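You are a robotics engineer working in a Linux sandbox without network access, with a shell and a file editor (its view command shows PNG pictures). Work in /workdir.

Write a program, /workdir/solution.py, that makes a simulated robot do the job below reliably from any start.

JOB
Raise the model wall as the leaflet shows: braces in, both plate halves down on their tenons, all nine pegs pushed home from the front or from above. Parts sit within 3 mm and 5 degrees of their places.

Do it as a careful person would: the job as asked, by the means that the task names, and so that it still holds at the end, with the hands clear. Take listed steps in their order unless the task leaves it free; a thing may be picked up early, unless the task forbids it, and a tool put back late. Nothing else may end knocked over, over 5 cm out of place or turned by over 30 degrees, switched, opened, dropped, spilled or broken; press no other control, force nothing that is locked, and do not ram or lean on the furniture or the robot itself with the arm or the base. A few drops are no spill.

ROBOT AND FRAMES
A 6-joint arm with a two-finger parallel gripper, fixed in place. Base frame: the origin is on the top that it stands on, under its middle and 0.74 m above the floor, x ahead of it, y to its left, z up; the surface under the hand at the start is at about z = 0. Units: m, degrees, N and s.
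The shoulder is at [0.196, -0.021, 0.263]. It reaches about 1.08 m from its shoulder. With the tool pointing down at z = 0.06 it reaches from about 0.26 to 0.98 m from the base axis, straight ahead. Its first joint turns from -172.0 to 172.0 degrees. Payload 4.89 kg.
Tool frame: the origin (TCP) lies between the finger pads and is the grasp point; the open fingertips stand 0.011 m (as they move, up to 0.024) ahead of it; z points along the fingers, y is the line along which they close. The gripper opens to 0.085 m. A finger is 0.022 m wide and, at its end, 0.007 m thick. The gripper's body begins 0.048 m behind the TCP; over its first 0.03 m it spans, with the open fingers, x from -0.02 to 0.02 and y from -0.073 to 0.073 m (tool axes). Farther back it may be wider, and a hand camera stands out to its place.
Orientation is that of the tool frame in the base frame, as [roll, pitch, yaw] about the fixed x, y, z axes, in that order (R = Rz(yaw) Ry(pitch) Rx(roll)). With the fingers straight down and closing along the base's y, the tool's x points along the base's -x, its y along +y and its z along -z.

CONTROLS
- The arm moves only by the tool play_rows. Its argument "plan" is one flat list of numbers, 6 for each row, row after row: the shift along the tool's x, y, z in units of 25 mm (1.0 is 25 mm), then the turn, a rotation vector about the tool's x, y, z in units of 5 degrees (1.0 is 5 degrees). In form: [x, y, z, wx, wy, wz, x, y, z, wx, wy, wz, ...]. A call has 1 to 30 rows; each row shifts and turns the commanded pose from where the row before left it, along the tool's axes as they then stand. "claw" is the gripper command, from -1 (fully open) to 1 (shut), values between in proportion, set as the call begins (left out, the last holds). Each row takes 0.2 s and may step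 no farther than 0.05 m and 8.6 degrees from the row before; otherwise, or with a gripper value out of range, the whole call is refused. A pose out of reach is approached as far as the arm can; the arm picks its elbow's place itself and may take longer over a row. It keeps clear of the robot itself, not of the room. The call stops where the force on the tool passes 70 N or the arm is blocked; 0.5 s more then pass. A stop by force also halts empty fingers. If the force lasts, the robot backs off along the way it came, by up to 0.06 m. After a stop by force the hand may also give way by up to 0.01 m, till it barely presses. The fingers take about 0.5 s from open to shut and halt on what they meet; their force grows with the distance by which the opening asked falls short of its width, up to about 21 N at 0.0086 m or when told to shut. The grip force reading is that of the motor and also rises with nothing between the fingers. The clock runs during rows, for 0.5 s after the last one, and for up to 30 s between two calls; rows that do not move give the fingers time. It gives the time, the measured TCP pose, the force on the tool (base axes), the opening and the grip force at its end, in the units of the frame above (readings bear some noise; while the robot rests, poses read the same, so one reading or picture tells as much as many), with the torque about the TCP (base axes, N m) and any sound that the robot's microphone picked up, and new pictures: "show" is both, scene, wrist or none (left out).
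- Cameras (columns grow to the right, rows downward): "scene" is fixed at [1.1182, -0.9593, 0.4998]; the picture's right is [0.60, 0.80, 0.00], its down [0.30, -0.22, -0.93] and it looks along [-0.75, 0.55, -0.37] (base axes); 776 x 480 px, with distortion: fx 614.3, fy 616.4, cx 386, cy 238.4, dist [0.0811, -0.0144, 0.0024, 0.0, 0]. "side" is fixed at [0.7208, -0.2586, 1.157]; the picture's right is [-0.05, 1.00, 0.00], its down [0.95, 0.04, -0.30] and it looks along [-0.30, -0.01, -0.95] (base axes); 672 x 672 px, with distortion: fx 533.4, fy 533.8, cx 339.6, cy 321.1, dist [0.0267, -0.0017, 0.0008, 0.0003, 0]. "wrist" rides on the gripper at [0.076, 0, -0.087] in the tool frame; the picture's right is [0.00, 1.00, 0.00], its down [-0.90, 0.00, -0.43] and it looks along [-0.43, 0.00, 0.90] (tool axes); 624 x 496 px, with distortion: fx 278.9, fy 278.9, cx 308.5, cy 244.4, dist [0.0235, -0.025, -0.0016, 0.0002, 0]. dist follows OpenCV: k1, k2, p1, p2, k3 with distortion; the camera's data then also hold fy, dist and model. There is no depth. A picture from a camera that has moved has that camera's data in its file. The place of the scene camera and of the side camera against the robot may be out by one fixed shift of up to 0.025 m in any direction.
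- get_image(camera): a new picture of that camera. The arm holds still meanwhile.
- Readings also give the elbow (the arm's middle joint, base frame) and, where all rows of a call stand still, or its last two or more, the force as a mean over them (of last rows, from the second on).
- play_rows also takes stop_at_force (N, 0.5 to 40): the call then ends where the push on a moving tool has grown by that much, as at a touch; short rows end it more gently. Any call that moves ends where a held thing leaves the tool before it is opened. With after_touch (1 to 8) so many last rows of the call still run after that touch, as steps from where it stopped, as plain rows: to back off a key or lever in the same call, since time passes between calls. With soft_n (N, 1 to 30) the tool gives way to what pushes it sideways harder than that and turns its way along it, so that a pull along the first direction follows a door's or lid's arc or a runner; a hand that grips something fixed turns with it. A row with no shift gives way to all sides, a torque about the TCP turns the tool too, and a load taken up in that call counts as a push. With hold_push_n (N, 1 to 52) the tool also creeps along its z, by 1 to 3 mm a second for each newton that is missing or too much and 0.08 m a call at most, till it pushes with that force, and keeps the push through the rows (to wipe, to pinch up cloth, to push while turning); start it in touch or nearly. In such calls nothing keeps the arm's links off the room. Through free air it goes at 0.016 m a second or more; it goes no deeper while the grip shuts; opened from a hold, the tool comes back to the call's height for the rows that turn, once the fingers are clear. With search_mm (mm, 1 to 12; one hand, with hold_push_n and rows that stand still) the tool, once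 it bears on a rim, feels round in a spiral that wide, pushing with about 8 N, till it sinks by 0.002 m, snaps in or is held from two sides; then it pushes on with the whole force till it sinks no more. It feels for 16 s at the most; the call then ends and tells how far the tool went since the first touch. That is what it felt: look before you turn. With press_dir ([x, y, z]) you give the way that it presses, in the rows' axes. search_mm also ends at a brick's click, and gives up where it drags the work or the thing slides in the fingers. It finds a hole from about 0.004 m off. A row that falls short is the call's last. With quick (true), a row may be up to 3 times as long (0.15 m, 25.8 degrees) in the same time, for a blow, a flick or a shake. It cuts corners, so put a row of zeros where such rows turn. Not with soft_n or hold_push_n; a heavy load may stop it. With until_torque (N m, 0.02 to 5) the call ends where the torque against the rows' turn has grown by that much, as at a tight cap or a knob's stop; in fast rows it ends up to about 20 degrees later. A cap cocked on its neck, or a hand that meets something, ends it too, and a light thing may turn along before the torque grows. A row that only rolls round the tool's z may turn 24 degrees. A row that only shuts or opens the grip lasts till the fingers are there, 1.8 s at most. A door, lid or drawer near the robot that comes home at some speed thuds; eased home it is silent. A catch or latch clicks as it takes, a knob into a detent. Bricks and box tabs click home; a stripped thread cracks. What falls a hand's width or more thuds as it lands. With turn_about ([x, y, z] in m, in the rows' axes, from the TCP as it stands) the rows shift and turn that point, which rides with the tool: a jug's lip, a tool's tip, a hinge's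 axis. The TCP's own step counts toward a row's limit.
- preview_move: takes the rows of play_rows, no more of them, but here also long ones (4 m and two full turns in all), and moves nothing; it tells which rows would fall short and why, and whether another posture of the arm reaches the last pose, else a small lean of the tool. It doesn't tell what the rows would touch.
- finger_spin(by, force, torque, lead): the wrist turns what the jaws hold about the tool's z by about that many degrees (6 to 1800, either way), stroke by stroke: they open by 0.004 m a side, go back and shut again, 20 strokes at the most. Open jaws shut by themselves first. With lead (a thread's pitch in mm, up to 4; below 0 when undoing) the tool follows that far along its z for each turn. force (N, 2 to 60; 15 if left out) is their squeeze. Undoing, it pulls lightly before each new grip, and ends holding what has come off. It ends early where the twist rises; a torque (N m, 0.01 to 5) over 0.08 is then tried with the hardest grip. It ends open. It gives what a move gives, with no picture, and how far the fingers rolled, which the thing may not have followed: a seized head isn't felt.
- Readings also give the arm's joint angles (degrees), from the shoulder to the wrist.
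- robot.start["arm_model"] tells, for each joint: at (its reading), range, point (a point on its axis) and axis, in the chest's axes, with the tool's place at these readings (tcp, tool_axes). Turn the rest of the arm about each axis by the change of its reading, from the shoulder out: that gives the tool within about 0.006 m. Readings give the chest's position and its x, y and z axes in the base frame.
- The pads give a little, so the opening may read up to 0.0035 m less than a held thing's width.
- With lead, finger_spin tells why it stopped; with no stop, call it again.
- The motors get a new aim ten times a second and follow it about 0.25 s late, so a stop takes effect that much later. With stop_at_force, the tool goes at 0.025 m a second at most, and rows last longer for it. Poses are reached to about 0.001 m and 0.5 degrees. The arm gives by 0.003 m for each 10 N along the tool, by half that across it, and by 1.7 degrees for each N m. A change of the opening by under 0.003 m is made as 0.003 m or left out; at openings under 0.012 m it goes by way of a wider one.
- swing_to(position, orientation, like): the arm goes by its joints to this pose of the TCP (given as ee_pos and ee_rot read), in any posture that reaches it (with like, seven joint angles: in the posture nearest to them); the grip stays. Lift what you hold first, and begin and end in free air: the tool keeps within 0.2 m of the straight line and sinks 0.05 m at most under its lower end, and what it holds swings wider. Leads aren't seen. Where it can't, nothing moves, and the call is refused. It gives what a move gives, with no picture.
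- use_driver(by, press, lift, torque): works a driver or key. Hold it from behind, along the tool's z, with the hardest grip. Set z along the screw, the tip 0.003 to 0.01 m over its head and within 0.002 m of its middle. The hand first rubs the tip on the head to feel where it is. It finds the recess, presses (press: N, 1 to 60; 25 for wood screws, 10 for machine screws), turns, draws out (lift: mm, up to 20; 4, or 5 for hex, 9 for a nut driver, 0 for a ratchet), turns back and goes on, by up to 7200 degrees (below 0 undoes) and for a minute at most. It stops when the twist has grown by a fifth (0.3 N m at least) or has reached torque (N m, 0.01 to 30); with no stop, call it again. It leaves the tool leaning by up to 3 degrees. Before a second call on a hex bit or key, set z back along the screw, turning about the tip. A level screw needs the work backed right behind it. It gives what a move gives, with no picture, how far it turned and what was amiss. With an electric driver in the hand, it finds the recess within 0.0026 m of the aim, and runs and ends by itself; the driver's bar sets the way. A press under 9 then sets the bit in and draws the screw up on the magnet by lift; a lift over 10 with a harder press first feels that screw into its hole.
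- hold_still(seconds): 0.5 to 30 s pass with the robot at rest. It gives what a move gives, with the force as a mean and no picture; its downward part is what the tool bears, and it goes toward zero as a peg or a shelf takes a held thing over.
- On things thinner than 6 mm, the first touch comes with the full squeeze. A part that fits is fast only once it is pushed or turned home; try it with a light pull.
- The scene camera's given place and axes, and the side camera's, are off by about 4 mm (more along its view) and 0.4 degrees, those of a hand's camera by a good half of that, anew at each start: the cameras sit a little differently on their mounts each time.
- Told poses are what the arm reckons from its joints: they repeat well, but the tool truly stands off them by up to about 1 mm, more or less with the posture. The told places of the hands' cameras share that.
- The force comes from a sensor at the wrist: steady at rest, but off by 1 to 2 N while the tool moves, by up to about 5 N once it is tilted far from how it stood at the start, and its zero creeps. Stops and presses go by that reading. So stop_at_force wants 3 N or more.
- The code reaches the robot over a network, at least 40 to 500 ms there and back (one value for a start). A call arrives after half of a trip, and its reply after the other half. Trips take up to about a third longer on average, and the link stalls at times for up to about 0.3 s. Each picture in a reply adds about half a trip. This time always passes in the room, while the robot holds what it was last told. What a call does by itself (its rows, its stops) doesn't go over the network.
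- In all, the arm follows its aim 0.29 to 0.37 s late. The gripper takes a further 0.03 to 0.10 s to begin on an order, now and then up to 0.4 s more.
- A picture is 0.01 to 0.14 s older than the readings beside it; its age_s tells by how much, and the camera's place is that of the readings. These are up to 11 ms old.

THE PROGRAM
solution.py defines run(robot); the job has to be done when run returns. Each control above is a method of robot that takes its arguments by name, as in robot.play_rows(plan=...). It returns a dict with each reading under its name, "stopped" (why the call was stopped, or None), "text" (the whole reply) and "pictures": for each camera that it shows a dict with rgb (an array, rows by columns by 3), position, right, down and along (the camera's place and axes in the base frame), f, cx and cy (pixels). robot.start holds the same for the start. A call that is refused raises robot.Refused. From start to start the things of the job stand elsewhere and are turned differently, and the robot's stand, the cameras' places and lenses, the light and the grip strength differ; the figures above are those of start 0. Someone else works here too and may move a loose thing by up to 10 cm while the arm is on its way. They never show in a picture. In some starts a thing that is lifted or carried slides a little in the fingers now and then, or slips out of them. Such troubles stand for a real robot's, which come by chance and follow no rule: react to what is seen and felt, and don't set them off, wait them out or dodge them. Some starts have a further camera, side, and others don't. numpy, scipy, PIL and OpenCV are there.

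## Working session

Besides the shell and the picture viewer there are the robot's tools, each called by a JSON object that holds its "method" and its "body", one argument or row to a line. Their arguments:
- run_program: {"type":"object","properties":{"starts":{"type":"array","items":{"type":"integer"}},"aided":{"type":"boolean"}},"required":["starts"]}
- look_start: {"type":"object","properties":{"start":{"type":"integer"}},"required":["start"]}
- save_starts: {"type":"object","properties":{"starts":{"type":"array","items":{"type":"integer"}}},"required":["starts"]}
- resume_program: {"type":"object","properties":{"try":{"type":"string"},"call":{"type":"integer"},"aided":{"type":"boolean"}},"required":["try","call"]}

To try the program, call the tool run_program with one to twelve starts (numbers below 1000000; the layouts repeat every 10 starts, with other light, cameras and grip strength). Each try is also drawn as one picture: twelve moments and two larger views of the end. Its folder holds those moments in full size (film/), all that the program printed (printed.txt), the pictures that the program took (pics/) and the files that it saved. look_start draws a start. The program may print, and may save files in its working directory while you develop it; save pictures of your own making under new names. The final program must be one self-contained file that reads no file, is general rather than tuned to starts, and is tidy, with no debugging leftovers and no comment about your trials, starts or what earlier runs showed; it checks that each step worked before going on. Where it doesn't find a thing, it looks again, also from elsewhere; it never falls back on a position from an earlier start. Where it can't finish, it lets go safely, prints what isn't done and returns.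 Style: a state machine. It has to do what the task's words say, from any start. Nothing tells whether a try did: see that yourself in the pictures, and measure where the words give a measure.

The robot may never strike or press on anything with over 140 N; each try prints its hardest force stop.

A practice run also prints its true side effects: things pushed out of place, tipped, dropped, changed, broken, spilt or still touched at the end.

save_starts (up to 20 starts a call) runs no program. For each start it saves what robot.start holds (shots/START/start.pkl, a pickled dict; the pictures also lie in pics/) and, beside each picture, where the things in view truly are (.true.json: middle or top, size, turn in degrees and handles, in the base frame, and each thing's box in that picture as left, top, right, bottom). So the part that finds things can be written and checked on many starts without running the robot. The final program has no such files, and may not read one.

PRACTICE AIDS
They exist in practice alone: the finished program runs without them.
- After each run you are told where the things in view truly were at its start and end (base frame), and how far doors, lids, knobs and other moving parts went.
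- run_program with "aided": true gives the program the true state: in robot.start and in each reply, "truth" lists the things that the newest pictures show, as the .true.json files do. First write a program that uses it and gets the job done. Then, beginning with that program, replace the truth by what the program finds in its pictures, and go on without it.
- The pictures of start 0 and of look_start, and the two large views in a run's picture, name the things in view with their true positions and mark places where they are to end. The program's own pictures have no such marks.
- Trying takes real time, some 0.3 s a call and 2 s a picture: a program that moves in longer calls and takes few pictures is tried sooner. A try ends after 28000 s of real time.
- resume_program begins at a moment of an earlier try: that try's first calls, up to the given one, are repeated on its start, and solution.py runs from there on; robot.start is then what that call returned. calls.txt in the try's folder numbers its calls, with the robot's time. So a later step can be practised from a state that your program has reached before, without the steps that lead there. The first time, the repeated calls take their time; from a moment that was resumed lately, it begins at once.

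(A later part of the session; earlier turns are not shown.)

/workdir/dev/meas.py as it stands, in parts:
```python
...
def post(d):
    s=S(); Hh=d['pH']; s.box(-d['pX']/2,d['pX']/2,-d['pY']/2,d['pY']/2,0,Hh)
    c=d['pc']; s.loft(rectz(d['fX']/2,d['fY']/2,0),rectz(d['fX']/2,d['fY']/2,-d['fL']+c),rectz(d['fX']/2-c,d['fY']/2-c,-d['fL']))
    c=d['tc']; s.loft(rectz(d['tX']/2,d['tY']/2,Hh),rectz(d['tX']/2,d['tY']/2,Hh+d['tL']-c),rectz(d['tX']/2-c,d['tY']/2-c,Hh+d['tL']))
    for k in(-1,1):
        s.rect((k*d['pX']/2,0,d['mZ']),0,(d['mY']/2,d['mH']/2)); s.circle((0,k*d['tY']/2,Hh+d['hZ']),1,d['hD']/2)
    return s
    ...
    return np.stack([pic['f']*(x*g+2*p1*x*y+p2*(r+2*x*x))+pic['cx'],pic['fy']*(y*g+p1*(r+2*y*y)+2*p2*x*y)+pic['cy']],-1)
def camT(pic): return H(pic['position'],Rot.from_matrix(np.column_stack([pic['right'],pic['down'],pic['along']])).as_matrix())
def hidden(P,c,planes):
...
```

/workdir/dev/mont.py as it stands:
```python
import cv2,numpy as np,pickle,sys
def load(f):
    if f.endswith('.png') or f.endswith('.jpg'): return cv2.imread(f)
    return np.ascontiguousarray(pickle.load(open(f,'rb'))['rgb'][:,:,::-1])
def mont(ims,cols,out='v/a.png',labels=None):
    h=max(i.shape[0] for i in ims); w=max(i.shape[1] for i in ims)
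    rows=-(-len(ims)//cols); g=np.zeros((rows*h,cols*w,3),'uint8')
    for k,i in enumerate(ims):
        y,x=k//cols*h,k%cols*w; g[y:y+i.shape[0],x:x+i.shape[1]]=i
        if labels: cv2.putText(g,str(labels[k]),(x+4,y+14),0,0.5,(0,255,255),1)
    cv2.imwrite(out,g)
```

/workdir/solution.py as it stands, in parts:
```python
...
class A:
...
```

View /workdir/v/a.png

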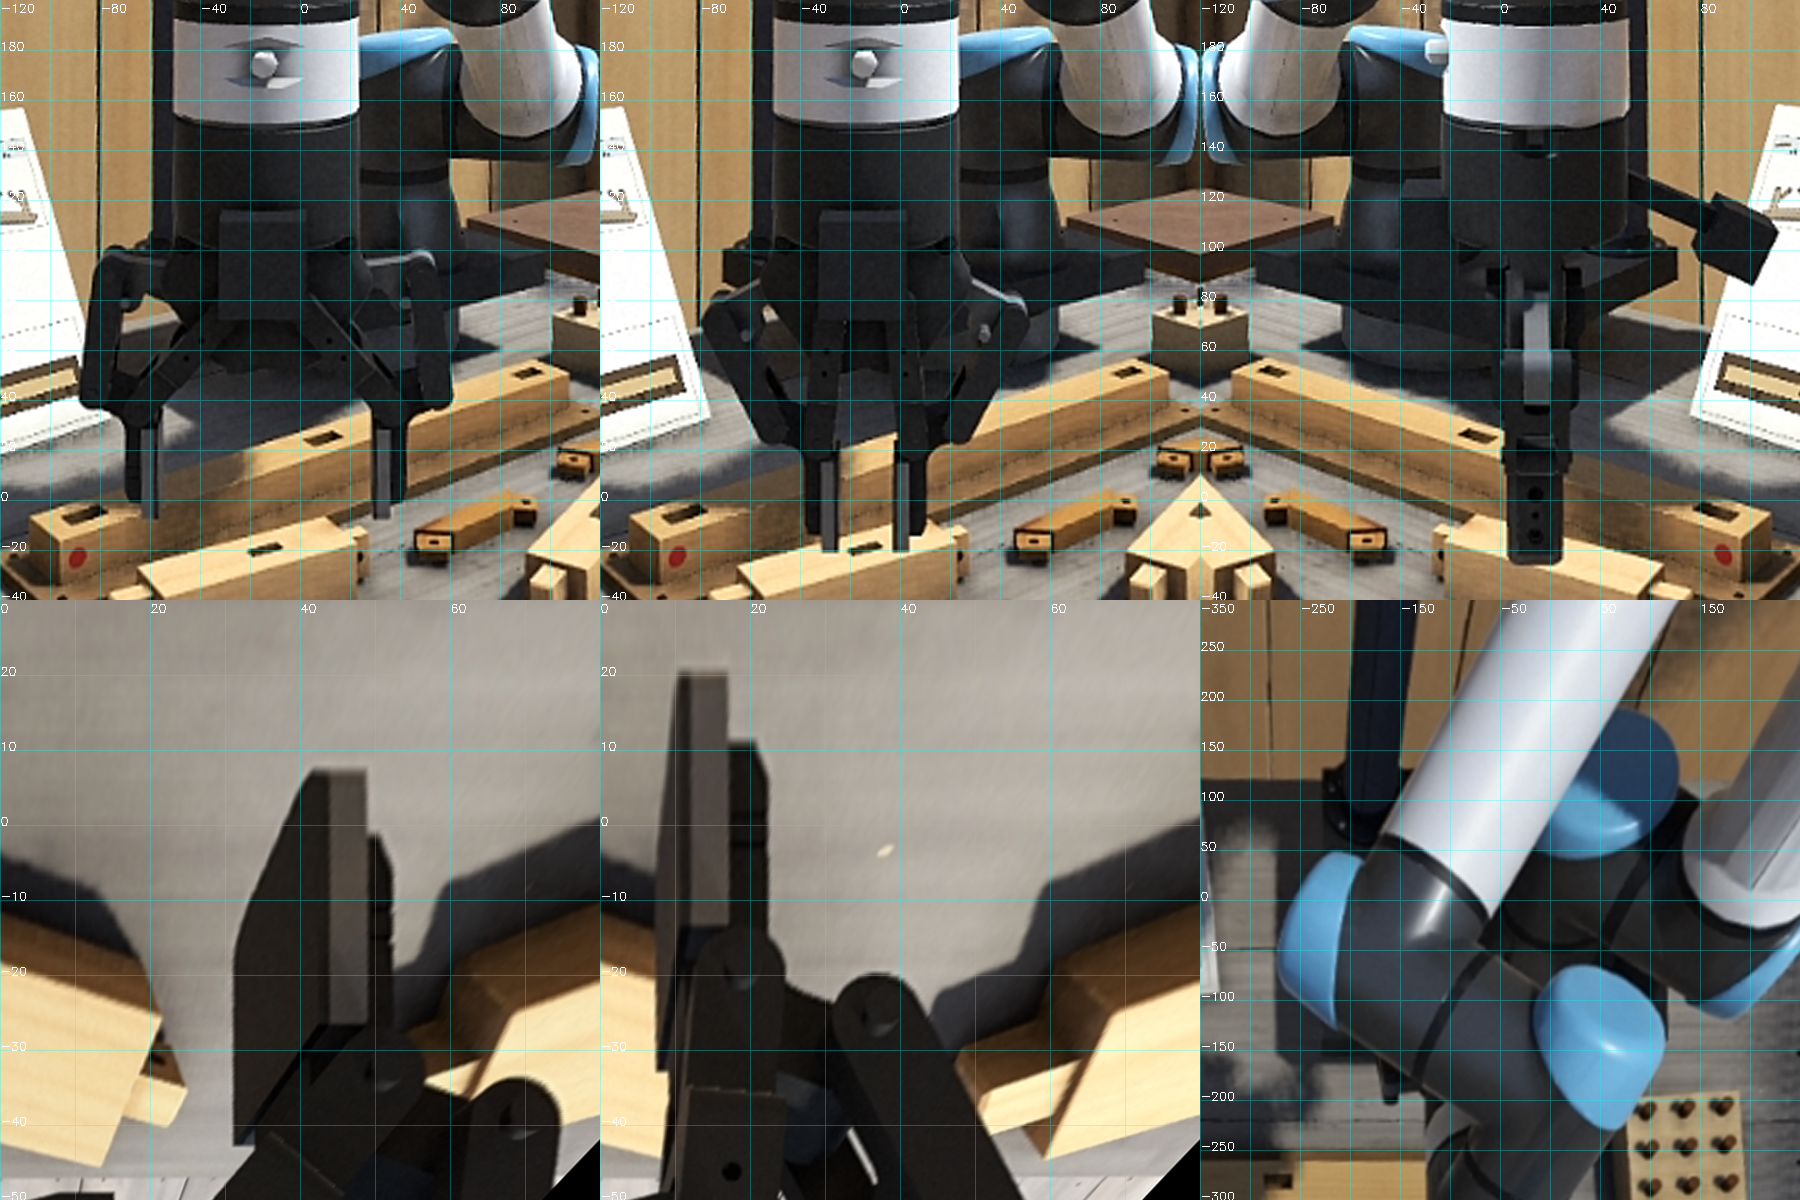

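```bash
cd /workdir; mkdir -p src
cat > src/10_geometry.py <<'EOF'
import itertools

import cv2
import numpy as np
from scipy.spatial import ConvexHull
from scipy.spatial.transform import Rotation

MM = 0.001
DEG = np.pi / 180
EX, EY, EZ = np.eye(3)


# ---------------------------------------------------------------- poses

def unit(v):
    v = np.asarray(v, float)
    return v / (np.linalg.norm(v, axis=-1, keepdims=True) + 1e-12)


def pose(position=(0, 0, 0), rotation=None):
    T = np.eye(4)
    T[:3, 3] = position
    if rotation is not None:
        T[:3, :3] = rotation
    return T


def shift(x=0.0, y=0.0, z=0.0):
    return pose((x, y, z))


def spin(rotvec):
    return cv2.Rodrigues(np.asarray(rotvec, float).reshape(3, 1))[0]


def turn(axis, degrees):
    return pose(rotation=spin(np.asarray(axis) * degrees * DEG))


def twist(x):
    return pose(x[:3], spin(x[3:]))


def rotvec(T):
    return Rotation.from_matrix(T[:3, :3]).as_rotvec()


def inverse(T):
    return pose(-T[:3, :3].T @ T[:3, 3], T[:3, :3].T)


def apply(T, points):
    return points @ T[:3, :3].T + T[:3, 3]


def moved(T, offset):
    return pose(T[:3, 3] + offset, T[:3, :3])


def axes(z, x):
    """The rotation with this z axis whose x axis is nearest to x."""
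    z = unit(z)
    x = unit(x - z * (z @ x))
    return np.column_stack([x, np.cross(z, x), z])


def apart(A, B):
    """Distance (m) and angle (degrees) between two poses."""
    cosine = (np.trace(A[:3, :3].T @ B[:3, :3]) - 1) / 2
    return np.linalg.norm(A[:3, 3] - B[:3, 3]), np.arccos(np.clip(cosine, -1, 1)) / DEG


def line(A, B, step, angle=7.0):
    """Evenly spaced poses from after A up to B."""
    distance, degrees = apart(A, B)
    count = int(max(1, np.ceil(distance / step), np.ceil(degrees / angle)))
    rotation = rotvec(inverse(A) @ B)
    return [pose(A[:3, 3] + s * (B[:3, 3] - A[:3, 3]), A[:3, :3] @ spin(s * rotation))
            for s in np.arange(1, count + 1) / count]

EOF
cat > src/20_shapes.py <<'EOF'

# ---------------------------------------------------------------- the kit's shapes
# The wall's frame: x to the right as seen from the front, y to the back, z up,
# with the origin on the bench under the middle post. Drawings are in mm.

def rectangle(centre, u, v):
    return [np.asarray(centre, float) + a * u + b * v for a, b in ((-1, -1), (1, -1), (1, 1), (-1, 1))]


def ring(centre, u, v, diameter, sides=12):
    angles = (np.arange(sides) + 0.5) * 2 * np.pi / sides
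    radius = diameter / 2 / np.cos(np.pi / sides)
    return [np.asarray(centre, float) + radius * (np.cos(a) * u + np.sin(a) * v) for a in angles]


def box(x0, x1, y0, y1, z0, z1):
    return [[(x0, y0, z), (x1, y0, z), (x1, y1, z), (x0, y1, z)] for z in (z0, z1)]


def tenon(root, along, u, v, length, width, thickness, chamfer, side_chamfer):
    sections = ((0, 0, 0), (length - chamfer, 0, 0), (length, chamfer, side_chamfer))
    return [rectangle(root + s * along, (width / 2 - a) * u, (thickness / 2 - b) * v) for s, a, b in sections]


def hull_planes(points):
    planes = ConvexHull(points).equations
    return planes[np.unique(np.round(planes, 5) + 0.0, axis=0, return_index=True)[1]]


class Shape:
    """Convex solids, each a stack of sections, and the rims of the holes in their faces.

    It keeps sample points on the edges (to be matched with pictures) and on the faces.
    """

    BEVEL = 0.65 * MM

    def __init__(self, solids, rims=(), bevelled=0, rounded=(), step=2 * MM):
        solids = [np.array(s, float) * MM for s in solids]
        self.corners = np.vstack([s.reshape(-1, 3) for s in solids])
        self.hulls = [hull_planes(s.reshape(-1, 3)) for s in solids]
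        self.centre = (self.corners.min(0) + self.corners.max(0)) / 2
        self.radius = np.linalg.norm(self.corners - self.centre, axis=1).max()
        edges = []
        for k, solid in enumerate(solids):
            pairs = [(a, b) for section in solid for a, b in zip(section, np.roll(section, 1, 0))]
            pairs += list(zip(solid[:-1].reshape(-1, 3), solid[1:].reshape(-1, 3)))
            for a, b in pairs:
                planes = self.hulls[k]
                n1, n2 = planes[np.argsort(-(planes[:, :3] @ (a + b) / 2 + planes[:, 3]))[:2], :3]
                edges.append((a, b, n1, n2, self.BEVEL * (k < bevelled), False, k in rounded))
        for rim in rims:
            rim = np.array(rim, float) * MM
            for a, b in zip(rim, np.roll(rim, 1, 0)):
                inward = unit(rim.mean(0) - (a + b) / 2)
                edges.append((a, b, inward, inward, 0.0, True, False))
        self._sample_edges(edges, step)
        self._sample_faces(solids)

    def depth(self, points):
        """How far points lie outside the shape, at least (below zero inside)."""
        return np.min([(points @ h[:, :3].T + h[:, 3]).max(-1) for h in self.hulls], axis=0)

    def _sample_edges(self, edges, step):
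        rows = []
        for number, (a, b, *rest) in enumerate(edges):
            count = max(1, int(np.linalg.norm(b - a) / step))
            rows += [(a + (i + 0.5) / count * (b - a), unit(b - a), number * 100 + i // 12, *rest)
                     for i in range(count)]
        point, tangent, group, n1, n2, bevel, rim, smooth = map(np.array, zip(*rows))
        u = unit(np.cross(tangent, (0.31, 0.57, 0.76)))
        v = np.cross(tangent, u)
        filled = sum(self.depth(point + 0.2 * MM * (np.cos(a) * u + np.sin(a) * v)) < 1e-6
                     for a in np.arange(24) * np.pi / 12 + 0.0123)
        keep = rim | (filled < 11) | (smooth & (filled < 14))
        self.point, self.tangent, self.group = point[keep], tangent[keep], group[keep]
        self.n1, self.n2, self.bevel = n1[keep], n2[keep], bevel[keep]
        self.rim, self.smooth = rim[keep], (smooth & ((n1 * n2).sum(1) > 0.9))[keep]

    def _sample_faces(self, solids):
        rng = np.random.default_rng(0)
        points = []
        for solid in solids:
            corners = solid.reshape(-1, 3)
            hull = ConvexHull(corners)
            triangles = corners[hull.simplices]
            area = np.linalg.norm(np.cross(triangles[:, 1] - triangles[:, 0], triangles[:, 2] - triangles[:, 0]), axis=1)
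            count = int(np.clip(hull.area / (7 * MM) ** 2, 40, 400))
            chosen = triangles[rng.choice(len(area), count, p=area / area.sum())]
            points.append((chosen * rng.dirichlet((1, 1, 1), count)[:, :, None]).sum(1))
        points = np.vstack(points)
        self.skin = points[self.depth(points) > -1e-5]
        self.outline = np.vstack([self.corners, self.point[~self.rim][::4]])

    def hides(self, points, eye):
        """Which of the points can't be seen from the eye (all in the shape's frame)."""
        hidden = np.zeros(len(points), bool)
        sight = eye - points
        along = np.clip(((self.centre - points) * sight).sum(1) / (sight * sight).sum(1), 0, 1)
        near = np.flatnonzero(np.linalg.norm(points + along[:, None] * sight - self.centre, axis=1) < self.radius)
        for hull in self.hulls if len(near) else ():
            height = points[near] @ hull[:, :3].T + hull[:, 3] + 0.03 * MM
            slope = sight[near] @ hull[:, :3].T
            crossing = -height / np.where(np.abs(slope) < 1e-12, 1e-12, slope)
            enter = np.where(slope <= -1e-12, crossing, 0).max(1)
            leave = np.where(slope > -1e-12, crossing, 1).min(1)
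            hidden[near] |= np.maximum(enter, 0) < np.minimum(leave, 1)
        return hidden


POSTS_X = (-215, 0, 235)
SILL_TOP, POST_HEIGHT, PLATE_HEIGHT, HALF_DEPTH = 44, 144, 48, 22
POST_WIDTH, BRACE_RUN = 40, 60
PEG_HOLE_Z, LAP_PEG_X = 10.5, 34
LOWER_HOLES_X, UPPER_HOLES_X = (-215, -135, -80, 0), (80, 155, 235)
BLOCK_TOP, BLOCK_PITCH = 50, 40
PEG_HEAD, PEG_SHANK = 18, 44


def sill_shape():
    rims = [rectangle((x, 0, SILL_TOP), 15.3 * EX, 8.25 * EY) for x in POSTS_X]
    return Shape([box(-247, 267, -22, 22, 12, SILL_TOP), box(-265, 285, -50, 50, 0, 12)], rims, bevelled=2)


def post_shape():
    solids = [box(-20, 20, -22, 22, 0, POST_HEIGHT),
              tenon(0 * EZ, -EZ, EX, EY, 26, 30.1, 16.1, 1.5, 1.5),
              tenon(POST_HEIGHT * EZ, EZ, EX, EY, 21, 30.1, 12.1, 2, 2)]
    rims = [rectangle((s * 20, 0, POST_HEIGHT - BRACE_RUN), 5.2 * EY, 12.05 * EZ) for s in (-1, 1)]
    rims += [ring((0, s * 6.05, POST_HEIGHT + PEG_HOLE_Z), EX, EZ, 7.6) for s in (-1, 1)]
    return Shape(solids, rims, bevelled=1)


def brace_shape():
    """x runs along the brace, y points to its long side and z goes through its holes."""
    half = BRACE_RUN / np.sqrt(2)
    solids = [[[(10.5 - half, -10.5, z), (half - 10.5, -10.5, z), (half + 10.5, 10.5, z), (-half - 10.5, 10.5, z)]
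               for z in (-9, 9)]]
    rims = []
    for s in (-1, 1):
        root, along, across = s * half * EX, unit((s, -1, 0)), unit((s, 1, 0))
        solids.append(tenon(root, along, across, EZ, 18.5, 24.1, 10.1, 1.5, 0))
        rims += [ring(root + 10.4 * along + z * EZ, EX, EY, 7.6) for z in (-5.05, 5.05)]
    return Shape(solids, rims, bevelled=1)


def side_holes(places):
    return [ring((x, s * HALF_DEPTH, PEG_HOLE_Z), EX, EZ, 7.1) for x in places for s in (-1, 1)]


def lower_plate_shape():
    rims = side_holes(LOWER_HOLES_X) + [rectangle((0, 0, 24), 15.3 * EX, 6.3 * EY)]
    rims += [ring((s * LAP_PEG_X, 0, 24), EX, EY, 7.5) for s in (-1, 1)]
    return Shape([box(-247, -50.2, -22, 22, 0, 48), box(-50.2, 50, -22, 22, 0, 24)], rims, bevelled=1)


def upper_plate_shape():
    rims = side_holes(UPPER_HOLES_X) + [ring((s * LAP_PEG_X, 0, 48), EX, EY, 7.5) for s in (-1, 1)]
    return Shape([box(50.2, 267, -22, 22, 0, 48), box(-50, 50.2, -22, 22, 24, 48)], rims, bevelled=2)


def peg_shape():
    """z runs from the tip to the head; the origin is under the head."""
    head = [ring(z * EZ, EX, EY, width, 8) for z, width in ((0, 12.8), (PEG_HEAD - 1, 12.8))]
    shank = [ring(z * EZ, EX, EY, width, 24) for z, width in ((-PEG_SHANK, 4), (4 - PEG_SHANK, 7), (0, 7))]
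    return Shape([head, shank], rounded=(1,), step=1.2 * MM)


SILL, POST, BRACE, PEG = sill_shape(), post_shape(), brace_shape(), peg_shape()
LOWER, UPPER = lower_plate_shape(), upper_plate_shape()
BLOCK = Shape([box(-60, 60, -60, 60, 0, BLOCK_TOP)], bevelled=1)


class Thing:
    """A shape and its pose: in the base frame, or in the tool's frame while it is held."""

    def __init__(self, shape, T, held=False):
        self.shape, self.pose, self.held = shape, T, held

    def at(self, tool):
        return tool @ self.pose if self.held else self.pose

    @property
    def centre(self):
        return apply(self.pose, self.shape.centre)

EOF
cat > src/30_hand.py <<'EOF'

# ---------------------------------------------------------------- the hand's shape (tool frame)

FULL_OPENING = 85 * MM


def fingertip(opening):
    """How far the fingertips stand ahead of the TCP."""
    return np.sqrt((57.15 * MM) ** 2 - (opening / 2 - 5 * MM) ** 2) - 32.4 * MM


def hand_solids(opening):
    """Convex pieces (mm) that enclose the gripper; the two pads come first."""
    w, tip = opening / 2 / MM, fingertip(opening) / MM
    elbow_y, elbow_z = w + 25.5, tip - 90

    def section(half_x, y0, y1, z):
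        return [(-half_x, y0, z), (half_x, y0, z), (half_x, y1, z), (-half_x, y1, z)]

    finger = [[section(11, w, w + 6.5, tip), section(11, w, w + 6.5, tip - 37.5)],
              [section(7, w + 6.5, w + 12, tip - 6), section(8, w + 6.5, w + 14, tip - 40)],
              [section(13, w + 2, w + 14, tip - 38), section(13, w + 1.5, w + 14.5, tip - 46),
               section(18, 6, 20, -77)],
              [section(13, w + 8, w + 31, tip - 39), section(14, w + 8, w + 32, tip - 50),
               section(14, 25, max(elbow_y + 3, 63), min(elbow_z, -76)), section(14, 25, max(elbow_y, 50), -98)]]
    solids = [[[(x, s * y, z) for x, y, z in part] for part in solid] for solid in finger for s in (-1, 1)]
    solids.append([section(18, -32, 32, -58), section(37, -38, 38, -92), section(38, -38, 38, -150)])
    return solids


def hand_points(opening, cache={}):
    """Points on the gripper and its camera, and which of them lie on the pads."""
    key = round(opening / (0.5 * MM))
    if key not in cache:
        camera = box(62, 100, -20, 20, -122, -80)
        points, on_pad = [], []
        for k, solid in enumerate(np.array(s, float) * MM for s in hand_solids(opening) + [camera]):
            spacing = (6 if k < 4 else 12) * MM
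            for near, far in zip(solid, solid[1:]):
                count = int(np.ceil(np.linalg.norm(far - near, axis=1).max() / spacing))
                for section in (near + s * (far - near) for s in np.linspace(0, 1, count + 1)):
                    for a, b in zip(section, np.roll(section, 1, 0)):
                        steps = int(np.ceil(np.linalg.norm(b - a) / (1.8 * spacing)))
                        points += [a + s / steps * (b - a) for s in range(steps)]
                        on_pad += [k < 2] * steps
        cache[key] = np.array(points), np.array(on_pad)
    return cache[key]

EOF
cat > src/40_vision.py <<'EOF'

# ---------------------------------------------------------------- pictures and edge fitting

def camera_pose(picture):
    rotation = np.column_stack([picture["right"], picture["down"], picture["along"]])
    return pose(picture["position"], Rotation.from_matrix(rotation).as_matrix())


def lookup(image, pixels, interpolation=cv2.INTER_LINEAR):
    pixels = np.asarray(pixels, np.float32)
    grid = pixels if pixels.ndim == 3 else pixels[:, None]
    values = cv2.remap(image, grid[..., 0], grid[..., 1], interpolation, borderMode=cv2.BORDER_REPLICATE)
    return values if pixels.ndim == 3 else values[:, 0]


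class HandCamera:
    """Where the camera sits on the tool: as it is told, and as calibrated."""

    def __init__(self, told):
        self.told, self.mount = told, told.copy()


class View:
    """One picture of the hand's camera."""

    def __init__(self, picture, camera, opening):
        self.image = picture["rgb"].astype(np.float32)
        self.lens = {key: picture[key] for key in ("f", "fy", "cx", "cy", "dist")}
        self.camera, self.opening = camera, opening
        self.tool = camera_pose(picture) @ inverse(camera.told)
        self.open_area = self._open_area()

    @property
    def eye(self):
        return self.tool @ self.camera.mount

    def pixels(self, local):
        """Where points, given in the camera's frame, appear."""
        depth = np.maximum(local[..., 2], 1e-3)
        x, y = np.clip(local[..., 0] / depth, -1.45, 1.45), np.clip(local[..., 1] / depth, -1.2, 1.2)
        k1, k2, p1, p2, k3 = self.lens["dist"]
        r = np.minimum(x * x + y * y, 2.4)
        gain = 1 + r * (k1 + r * (k2 + r * k3))
        return np.stack([self.lens["f"] * (x * gain + 2 * p1 * x * y + p2 * (r + 2 * x * x)) + self.lens["cx"],
                         self.lens["fy"] * (y * gain + 2 * p2 * x * y + p1 * (r + 2 * y * y)) + self.lens["cy"]], -1)

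    def project(self, points):
        return self.pixels(apply(inverse(self.eye), points))

    def _open_area(self):
        """The part of the picture that the gripper leaves free."""
        height, width = self.image.shape[:2]
        area = np.zeros((height, width), np.uint8)
        area[4:-4, 4:-4] = 1
        for solid in hand_solids(self.opening):
            corners = np.array(solid).reshape(-1, 3) * MM
            pairs = np.array([a + s * (b - a) for a, b in itertools.combinations(corners, 2) for s in (0, 0.5, 1)])
            local = apply(inverse(self.camera.mount), pairs)
            outline = cv2.convexHull(np.round(self.pixels(local[local[:, 2] > 10 * MM])).astype(np.int32))
            cv2.fillConvexPoly(area, outline, 0)
        return cv2.erode(area, np.ones((5, 5), np.uint8))

    def sees(self, points, things):
        """Which of the points (base frame) lie in the picture and are hidden by none of the things."""
        seen = lookup(self.open_area, self.project(points), cv2.INTER_NEAREST) > 0
        seen &= apply(inverse(self.eye), points)[:, 2] > 30 * MM
        for thing in things:
            index = np.flatnonzero(seen)
            if len(index):
                back = inverse(thing.at(self.tool))
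                seen[index] = ~thing.shape.hides(apply(back, points[index]), apply(back, self.eye[:3, 3]))
        return seen

    def profiles(self, pixels, normals, reach):
        """The colour steps met along each normal, every half pixel: offsets, sizes and signed brightness."""
        offsets = np.arange(-reach - 1, reach + 1.1, 0.5)
        across = pixels[:, None] + offsets[None, :, None] * normals[:, None]
        tangents = normals[:, None, ::-1] * (-1, 1)
        colour = sum(lookup(self.image, across + s * tangents, cv2.INTER_CUBIC) for s in (-1.3, 0, 1.3)) / 3
        step = colour[:, 2:] - colour[:, :-2]
        gain = np.sqrt(130 / (colour.mean((1, 2)) + 25))[:, None]
        return offsets[1:-1], np.linalg.norm(step, axis=2) * gain, step.mean(2)


class Edges:
    """The edge samples of a thing that a view should show."""

    def __init__(self, thing, view, things, farthest):
        shape, T = thing.shape, thing.at(view.tool)
        sight = apply(inverse(T), view.eye[:3, 3]) - shape.point
        distance = np.linalg.norm(sight, axis=1)
        sight = unit(sight)
        facing1, facing2 = (shape.n1 * sight).sum(1), (shape.n2 * sight).sum(1)
        crease = facing1 * facing2 > 0
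        points = apply(T, shape.point)
        usable = (distance < farthest) & (points[:, 2] > 2 * MM) & ~(shape.smooth & crease)
        usable &= np.abs((shape.tangent * sight).sum(1)) < 0.97
        index = np.flatnonzero(usable)
        if len(index):
            index = index[view.sees(points[index], [thing] + [t for t in things if t is not thing])]
        self.thing, self.view, self.count = thing, view, len(index)
        if not self.count:
            return
        self.point, self.rim, self.crease = shape.point[index], shape.rim[index], crease[index]
        pixels = view.project(points[index])

        def heading(directions):
            return view.project(points[index] + 0.5 * MM * directions[index] @ T[:3, :3].T) - pixels

        along = unit(heading(shape.tangent))
        self.normal = along[:, ::-1] * (-1, 1)
        n1, n2 = shape.n1, shape.n2
        cosine = (n1 * n2).sum(1, keepdims=True)
        on_face1, on_face2 = unit(cosine * n1 - n2), unit(cosine * n2 - n1)
        side1 = (heading(np.where(shape.rim[:, None], n1, on_face1)) * self.normal).sum(1)
        side2 = (heading(on_face2) * self.normal).sum(1)
        self.side = np.sign(side1)
        self.outer1 = np.abs(side1) < np.abs(side2)
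        bevel = shape.bevel[index, None]
        self.bevel1, self.bevel2 = bevel * on_face1[index], bevel * on_face2[index]
        gaps = (pixels[None] - pixels[:, None]).astype(np.float32)
        over = np.abs(np.einsum("ijk,ik->ij", gaps, self.normal.astype(np.float32)))
        beside = np.abs(np.einsum("ijk,ik->ij", gaps, along.astype(np.float32)))
        crowded = ((over > 0.5) & (over < 2.4) & (beside < 2.5) & (np.abs(along @ along.T) > 0.95)).any(1)
        groups, members, sizes = np.unique(shape.group[index], return_inverse=True, return_counts=True)
        self.share = np.where(crowded & ~self.rim, 0.1, 1.0) / (0.3 ** 2 + sizes[members] * 0.1 ** 2)

    def steps(self, reach):
        """The model's points in the base frame, and the picture's edges around them."""
        points = apply(self.thing.at(self.view.tool), self.point)
        offsets, size, rise = self.view.profiles(self.view.project(points), self.normal, reach)
        peak = np.zeros(size.shape, bool)
        peak[:, 1:-1] = (size[:, 1:-1] >= size[:, :-2]) & (size[:, 1:-1] > size[:, 2:])
        darker1 = rise * self.side[:, None] < 0
        peak &= darker1 | ~self.rim[:, None]
        return points, offsets, size, darker1, peak * np.clip((size - 4) / 18, 0, 1)

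    def gradient(self, points):
        """Pixels along the normal for each metre that a point moves."""
        here = self.view.project(points)
        return np.stack([((self.view.project(points + 1e-4 * e) - here) * self.normal).sum(1) for e in np.eye(3)], 1) / 1e-4

    def match(self, reach):
        """Points, gradients, how far the nearest edge is (pixels), and how clear it is (0 to 1)."""
        points, offsets, size, darker1, clear = self.steps(reach)
        best = (clear * np.exp(-(offsets / reach) ** 2)).argmax(1).clip(1, len(offsets) - 2)
        row = np.arange(self.count)
        before, top, after = size[row, best - 1], size[row, best], size[row, best + 1]
        offset = offsets[best] + 0.5 * np.clip(0.5 * (before - after) / np.minimum(before - 2 * top + after, -1e-6), -1, 1)
        gradient = self.gradient(points)
        first = np.where(self.crease, darker1[row, best], self.outer1)
        bevel = np.where(first[:, None], self.bevel1, self.bevel2) @ self.thing.at(self.view.tool)[:3, :3].T
        return points, gradient, offset - (gradient * bevel).sum(1), clear[row, best]


def leverage(frame, points, gradient):
    """Pixels for each unit of a twist in this frame."""
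    local, slope = apply(inverse(frame), points), gradient @ frame[:3, :3]
    return np.hstack([slope, np.cross(local, slope)])


class Guess:
    """A pose to be refined: things that move as one, and their spread (mm, degrees) in a frame."""

    def __init__(self, things, frame, spread):
        self.things, self.frame = things, frame
        self.spread = np.array(spread, float) * np.repeat([MM, DEG], 3)
        self.starts = [thing.pose for thing in things]
        self.x = np.zeros(6)
        self.support = self.samples = 0
        self.error = self.spread

    def set(self, x):
        self.x = x
        change = self.frame @ twist(x) @ inverse(self.frame)
        for thing, start in zip(self.things, self.starts):
            thing.pose = change @ start

    def leverage(self, view, points, gradient):
        frame = moved(self.frame, self.frame[:3, :3] @ self.x[:3])
        return leverage(view.tool @ frame if self.things[0].held else frame, points, gradient)

    def edges(self, views, things, farthest):
        found = (Edges(thing, view, things, farthest) for thing in self.things for view in views)
        return [edges for edges in found if edges.count]


def scan(guess, views, things, farthest=0.45):
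    """Searches the guess's whole spread for the pose that meets most edges."""
    rng = np.random.default_rng(0)
    reach, responses, levers, weights = 20, [], [], []
    for edges in guess.edges(views, things, farthest):
        points, offsets, _, _, clear = edges.steps(reach)
        responses.append(clear)
        levers.append(guess.leverage(edges.view, points, edges.gradient(points)))
        weights.append(edges.share * np.where(edges.rim, 1.5, 1))
    if not responses:
        return
    keep = rng.permutation(sum(map(len, weights)))[:500]
    response, lever, weight = (np.concatenate(x)[keep] for x in (responses, levers, weights))
    rows = np.arange(len(keep))[:, None]
    tries = rng.normal(size=(2500, 6)) * guess.spread * 1.2 - guess.x
    tries[0] = 0
    for blur, narrowing in ((2.2, 0.3), (1.5, 0.12), (1.0, 0.05), (0.8, 0)):
        kernel = np.exp(-0.5 * ((offsets[:, None] - offsets) / blur) ** 2)
        soft = np.pad((response[:, :, None] * kernel[None]).max(1), ((0, 0), (1, 1)))
        columns = np.clip(np.rint((lever @ tries.T - offsets[0]) * 2) + 1, 0, len(offsets) + 1).astype(int)
        score = weight @ soft[rows, columns] / weight.sum()
        score -= 0.004 * (((tries + guess.x) / guess.spread) ** 2).sum(1)
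        best = tries[np.argsort(-score)[:25]]
        tries = np.vstack([best, np.repeat(best, 40, 0) + rng.normal(size=(1000, 6)) * guess.spread * narrowing])
    guess.set(guess.x + best[0])


def refine(guesses, views, things, farthest=0.45, play=0.0, calibrate=False, reaches=(3, 2.5, 2, 2)):
    """Least squares on the edges. Each view may be out by play (m); calibrate frees the camera's mount."""
    camera = views[0].camera
    spread = np.concatenate([g.spread for g in guesses] + [np.full(3 * len(views), play + 1e-7)]
                            + [np.repeat([3 * MM, 0.3 * DEG], 3) if calibrate else np.full(6, 1e-8)])
    first_view, x = 6 * len(guesses), np.zeros(len(spread))
    x[:first_view] = np.concatenate([g.x for g in guesses])
    tools, mount = [view.tool for view in views], camera.mount
    for turn_number, reach in enumerate(reaches):
        if turn_number % 3 == 0:
            sets = [g.edges(views, things, farthest) for g in guesses]
        normal, right = np.diag(1 / spread ** 2), -x / spread ** 2
        for k, (guess, edge_sets) in enumerate(zip(guesses, sets)):
            met = total = guess.samples = 0
            for edges in edge_sets:
                points, gradient, miss, clear = edges.match(reach)
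                rows = np.zeros((edges.count, len(x)))
                rows[:, 6 * k:6 * k + 6] = guess.leverage(edges.view, points, gradient)
                rows[:, -6:] = -leverage(edges.view.eye, points, gradient)
                if not edges.thing.held:
                    column = first_view + 3 * views.index(edges.view)
                    rows[:, column:column + 3] = -gradient
                weight = edges.share * clear / (1 + (miss / (0.3 * reach)) ** 2) ** 2
                normal += rows.T @ (rows * weight[:, None])
                right += rows.T @ (weight * miss)
                met += edges.share @ (np.minimum(2 * clear, 1) * (np.abs(miss) < 0.9))
                total += edges.share.sum()
                guess.samples += edges.count
            guess.support = met / total if total else 0.0
        covariance = np.linalg.inv(normal * np.outer(spread, spread)) * np.outer(spread, spread)
        x = x + covariance @ right
        for k, guess in enumerate(guesses):
            guess.set(x[6 * k:6 * k + 6])
            guess.error = np.sqrt(np.diag(covariance)[6 * k:6 * k + 6])
        for k, (view, tool) in enumerate(zip(views, tools)):
            view.tool = moved(tool, x[first_view + 3 * k:first_view + 3 * k + 3])
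        if calibrate:
            camera.mount = mount @ twist(x[-6:])
    for view, tool in zip(views, tools):
        view.tool = tool

EOF
cat > src/50_kinematics.py <<'EOF'

# ---------------------------------------------------------------- the arm's kinematics

class Kinematics:
    """The six-joint arm with its elbow up, built from the model that the robot tells."""

    def __init__(self, start):
        model = start["arm_model"]
        used = [k for k, (low, high) in enumerate(model["range"]) if high > low]
        self.used = used
        self.limits = np.array(model["range"], float)[used] * DEG
        q = np.array(model["at"], float)[used] * DEG
        point = np.array(model["point"], float)[used] + start["chest position"]
        normal = np.array([-np.sin(q[0]), np.cos(q[0]), 0])
        tool_z = np.array(model["tool_axes"], float)[2]
        tcp = np.array(model["tcp"]) + start["chest position"]

        def length(a, b):
            return np.linalg.norm(np.cross(b - a, normal))

        self.base = point[0]
        self.upper_arm, self.forearm = length(point[1], point[2]), length(point[2], point[3])
        self.hand = (tcp - point[4]) @ tool_z
        wrist = tcp - self.hand * tool_z
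        self.wrist_link, self.offset = length(point[3], wrist), (wrist - self.base) @ normal

    def joints(self, reading):
        return np.array(reading["joint angles"], float)[self.used] * DEG

    def frames(self, q):
        """The shoulder's axis, the elbow, the first wrist joint, the wrist's centre and the tool's pose."""
        radial = np.array([np.cos(q[0]), np.sin(q[0]), 0])
        normal = np.array([-radial[1], radial[0], 0])
        elbow = self.base + self.upper_arm * (np.sin(q[1]) * radial + np.cos(q[1]) * EZ)
        first = elbow + self.forearm * (np.sin(q[1] + q[2]) * radial + np.cos(q[1] + q[2]) * EZ)
        pitch = q[1] + q[2] - q[3]
        link = np.cos(pitch) * radial - np.sin(pitch) * EZ
        down = -np.sin(pitch) * radial - np.cos(pitch) * EZ
        wrist = first + self.offset * normal + self.wrist_link * link
        z = np.sin(q[4]) * down + np.cos(q[4]) * normal
        side = np.sin(q[4]) * normal - np.cos(q[4]) * down
        x = -np.cos(q[5]) * link + np.sin(q[5]) * side
        y = np.cos(q[5]) * side + np.sin(q[5]) * link
        return normal, elbow, first, wrist, pose(wrist + self.hand * z, np.column_stack([x, y, z]))

    def tool(self, q):
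        return self.frames(q)[-1]

    def solve(self, T):
        """The joint angles for a pose of the tool, or None."""
        x, y, z = T[:3, :3].T
        wrist = T[:3, 3] - self.hand * z - self.base
        distance = np.hypot(wrist[0], wrist[1])
        if distance < self.offset + 0.03:
            return None
        q0 = np.arctan2(wrist[1], wrist[0]) - np.arcsin(self.offset / distance)
        radial = np.array([np.cos(q0), np.sin(q0), 0])
        q4 = np.arccos(np.clip(z[1] * radial[0] - z[0] * radial[1], -1, 1))
        pitch = np.arctan2(-z @ radial, -z[2])
        link = np.cos(pitch) * radial - np.sin(pitch) * EZ
        first = wrist - self.wrist_link * link
        out, up = first @ radial, first[2]
        cosine = (out ** 2 + up ** 2 - self.upper_arm ** 2 - self.forearm ** 2) / (2 * self.upper_arm * self.forearm)
        if abs(cosine) > 1:
            return None
        q2 = np.arccos(cosine)
        q1 = np.arctan2(out, up) - np.arctan2(self.forearm * np.sin(q2), self.upper_arm + self.forearm * cosine)
        return np.array([q0, q1, q2, q1 + q2 - pitch, q4, np.arctan2(y @ link, -x @ link)])

    def slack(self, q):
        """Degrees left to the nearest joint limit, stretched elbow or straight wrist."""
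        return min((q - self.limits[:, 0]).min(), (self.limits[:, 1] - q).min(),
                   q[2] - 16 * DEG, q[4] - 14 * DEG, 166 * DEG - q[4]) / DEG

EOF
cat > build.sh <<'EOF'
#!/bin/bash
# usage: build.sh [extra dev files]
cd /workdir; cat src/[0-9]*.py "$@" > solution.py; cat src/[0-9]*.py > dev/lib.py; python3 -m py_compile solution.py
EOF
chmod +x build.sh; ./build.sh; cat > dev/t1.py <<'EOF'
import sys,time,pickle,re; sys.path.insert(0,'dev')
t=time.time()
from lib import *
print(time.time()-t,[len(s.point) for s in (SILL,POST,BRACE,LOWER,UPPER,PEG,BLOCK)],len(hand_points(0.04)[0]))
np.set_printoptions(precision=4,suppress=True,linewidth=200)
for i in (0,1,4,8,15):
    s=pickle.load(open(f'shots/{i}/start.pkl','rb')); K=Kinematics(s)
    T=pose(s['ee_pos'],Rotation.from_euler('xyz',s['ee_rot'],degrees=True).as_matrix())
    print(K.base,K.upper_arm,K.forearm,K.hand,K.wrist_link,K.offset,apart(K.tool(K.joints(s)),T),(K.solve(T)-K.joints(s))/DEG)
    print((inverse(T)@camera_pose(s['pictures']['wrist']))[:3,3])
txt=open('runs/002_start0/printed.txt').read()
for p,r,q in list(zip(re.findall(r'ee_pos: (.*)',txt),re.findall(r'ee_rot: (.*)',txt),re.findall(r'joint angles: (.*)',txt)))[1::3]:
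    T=pose(eval(p),Rotation.from_euler('xyz',eval(r),degrees=True).as_matrix()); q=K.joints({'joint angles':eval(q)}); print(apart(K.tool(q),T),(K.solve(T)-q)/DEG)
EOF
python3 dev/t1.py
```

```text
0.48221325874328613 [2084, 800, 458, 960, 934, 1088, 580] 704
[0.06  0.    0.263] 0.4250044632197098 0.3919558880200752 0.24199945 0.10000103978863015 0.13398092866210806 (np.float64(0.00016573430453495371), np.float64(0.015169779363278336)) [ 0.0039 -0.0053 -0.0175 -0.024  -0.0151  0.004 ]
[ 0.0753  0.0001 -0.0867]
[ 0.0599 -0.0002  0.263 ] 0.42505639074703094 0.3919468576419191 0.24206117 0.10005410220960467 0.13400797499919437 (np.float64(0.000564929997557864), np.float64(0.0)) [0.074  0.0069 0.0008 0.0077 0.     0.074 ]
[ 0.0756 -0.0005 -0.0862]
[0.0601 0.     0.263 ] 0.4250521866094182 0.39202718993991087 0.24200233000000004 0.10005249693823703 0.1340344236310529 (np.float64(0.0009871392099307604), np.float64(0.10000000000019954)) [ 0.0332  0.0183  0.0772 -0.0045  0.      0.0332]
[ 0.076   0.0001 -0.0868]
[0.06   0.     0.2629] 0.4249991356516719 0.3919316382849773 0.2420716399999999 0.09996971924754351 0.13399296601177554 (np.float64(0.00031934627614760985), np.float64(0.04188670408847822)) [-0.0086  0.019   0.0153  0.0756  0.0074 -0.0085]
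[ 0.0756  0.0002 -0.0865]
[0.0601 0.0001 0.263 ] 0.42505079603949786 0.3919798162831921 0.24201166000000002 0.09999299709889724 0.1339177881617356 (np.float64(0.000780373988171624), np.float64(0.11957969593443538)) [-0.0542 -0.0294 -0.0362 -0.0048 -0.0249  0.0457]
[ 0.0755 -0.0001 -0.0863]
(np.float64(0.00023843841903230814), np.float64(0.0940110190354726)) [-0.0522 -0.0386  0.0556  0.0905 -0.0589 -0.0522]
(np.float64(0.0007043235565388042), np.float64(0.05613646909833365)) [-0.0548  0.0324  0.0121  0.0463 -0.008  -0.0262]
(np.float64(0.0006756015758427561), np.float64(0.08268245193747881)) [-0.02   -0.0072  0.0724  0.0341 -0.0277 -0.0454]
(np.float64(0.0005490013557680513), np.float64(0.0645966880479482)) [ 0.0388 -0.0313 -0.0286 -0.1403 -0.0703  0.1267]
```

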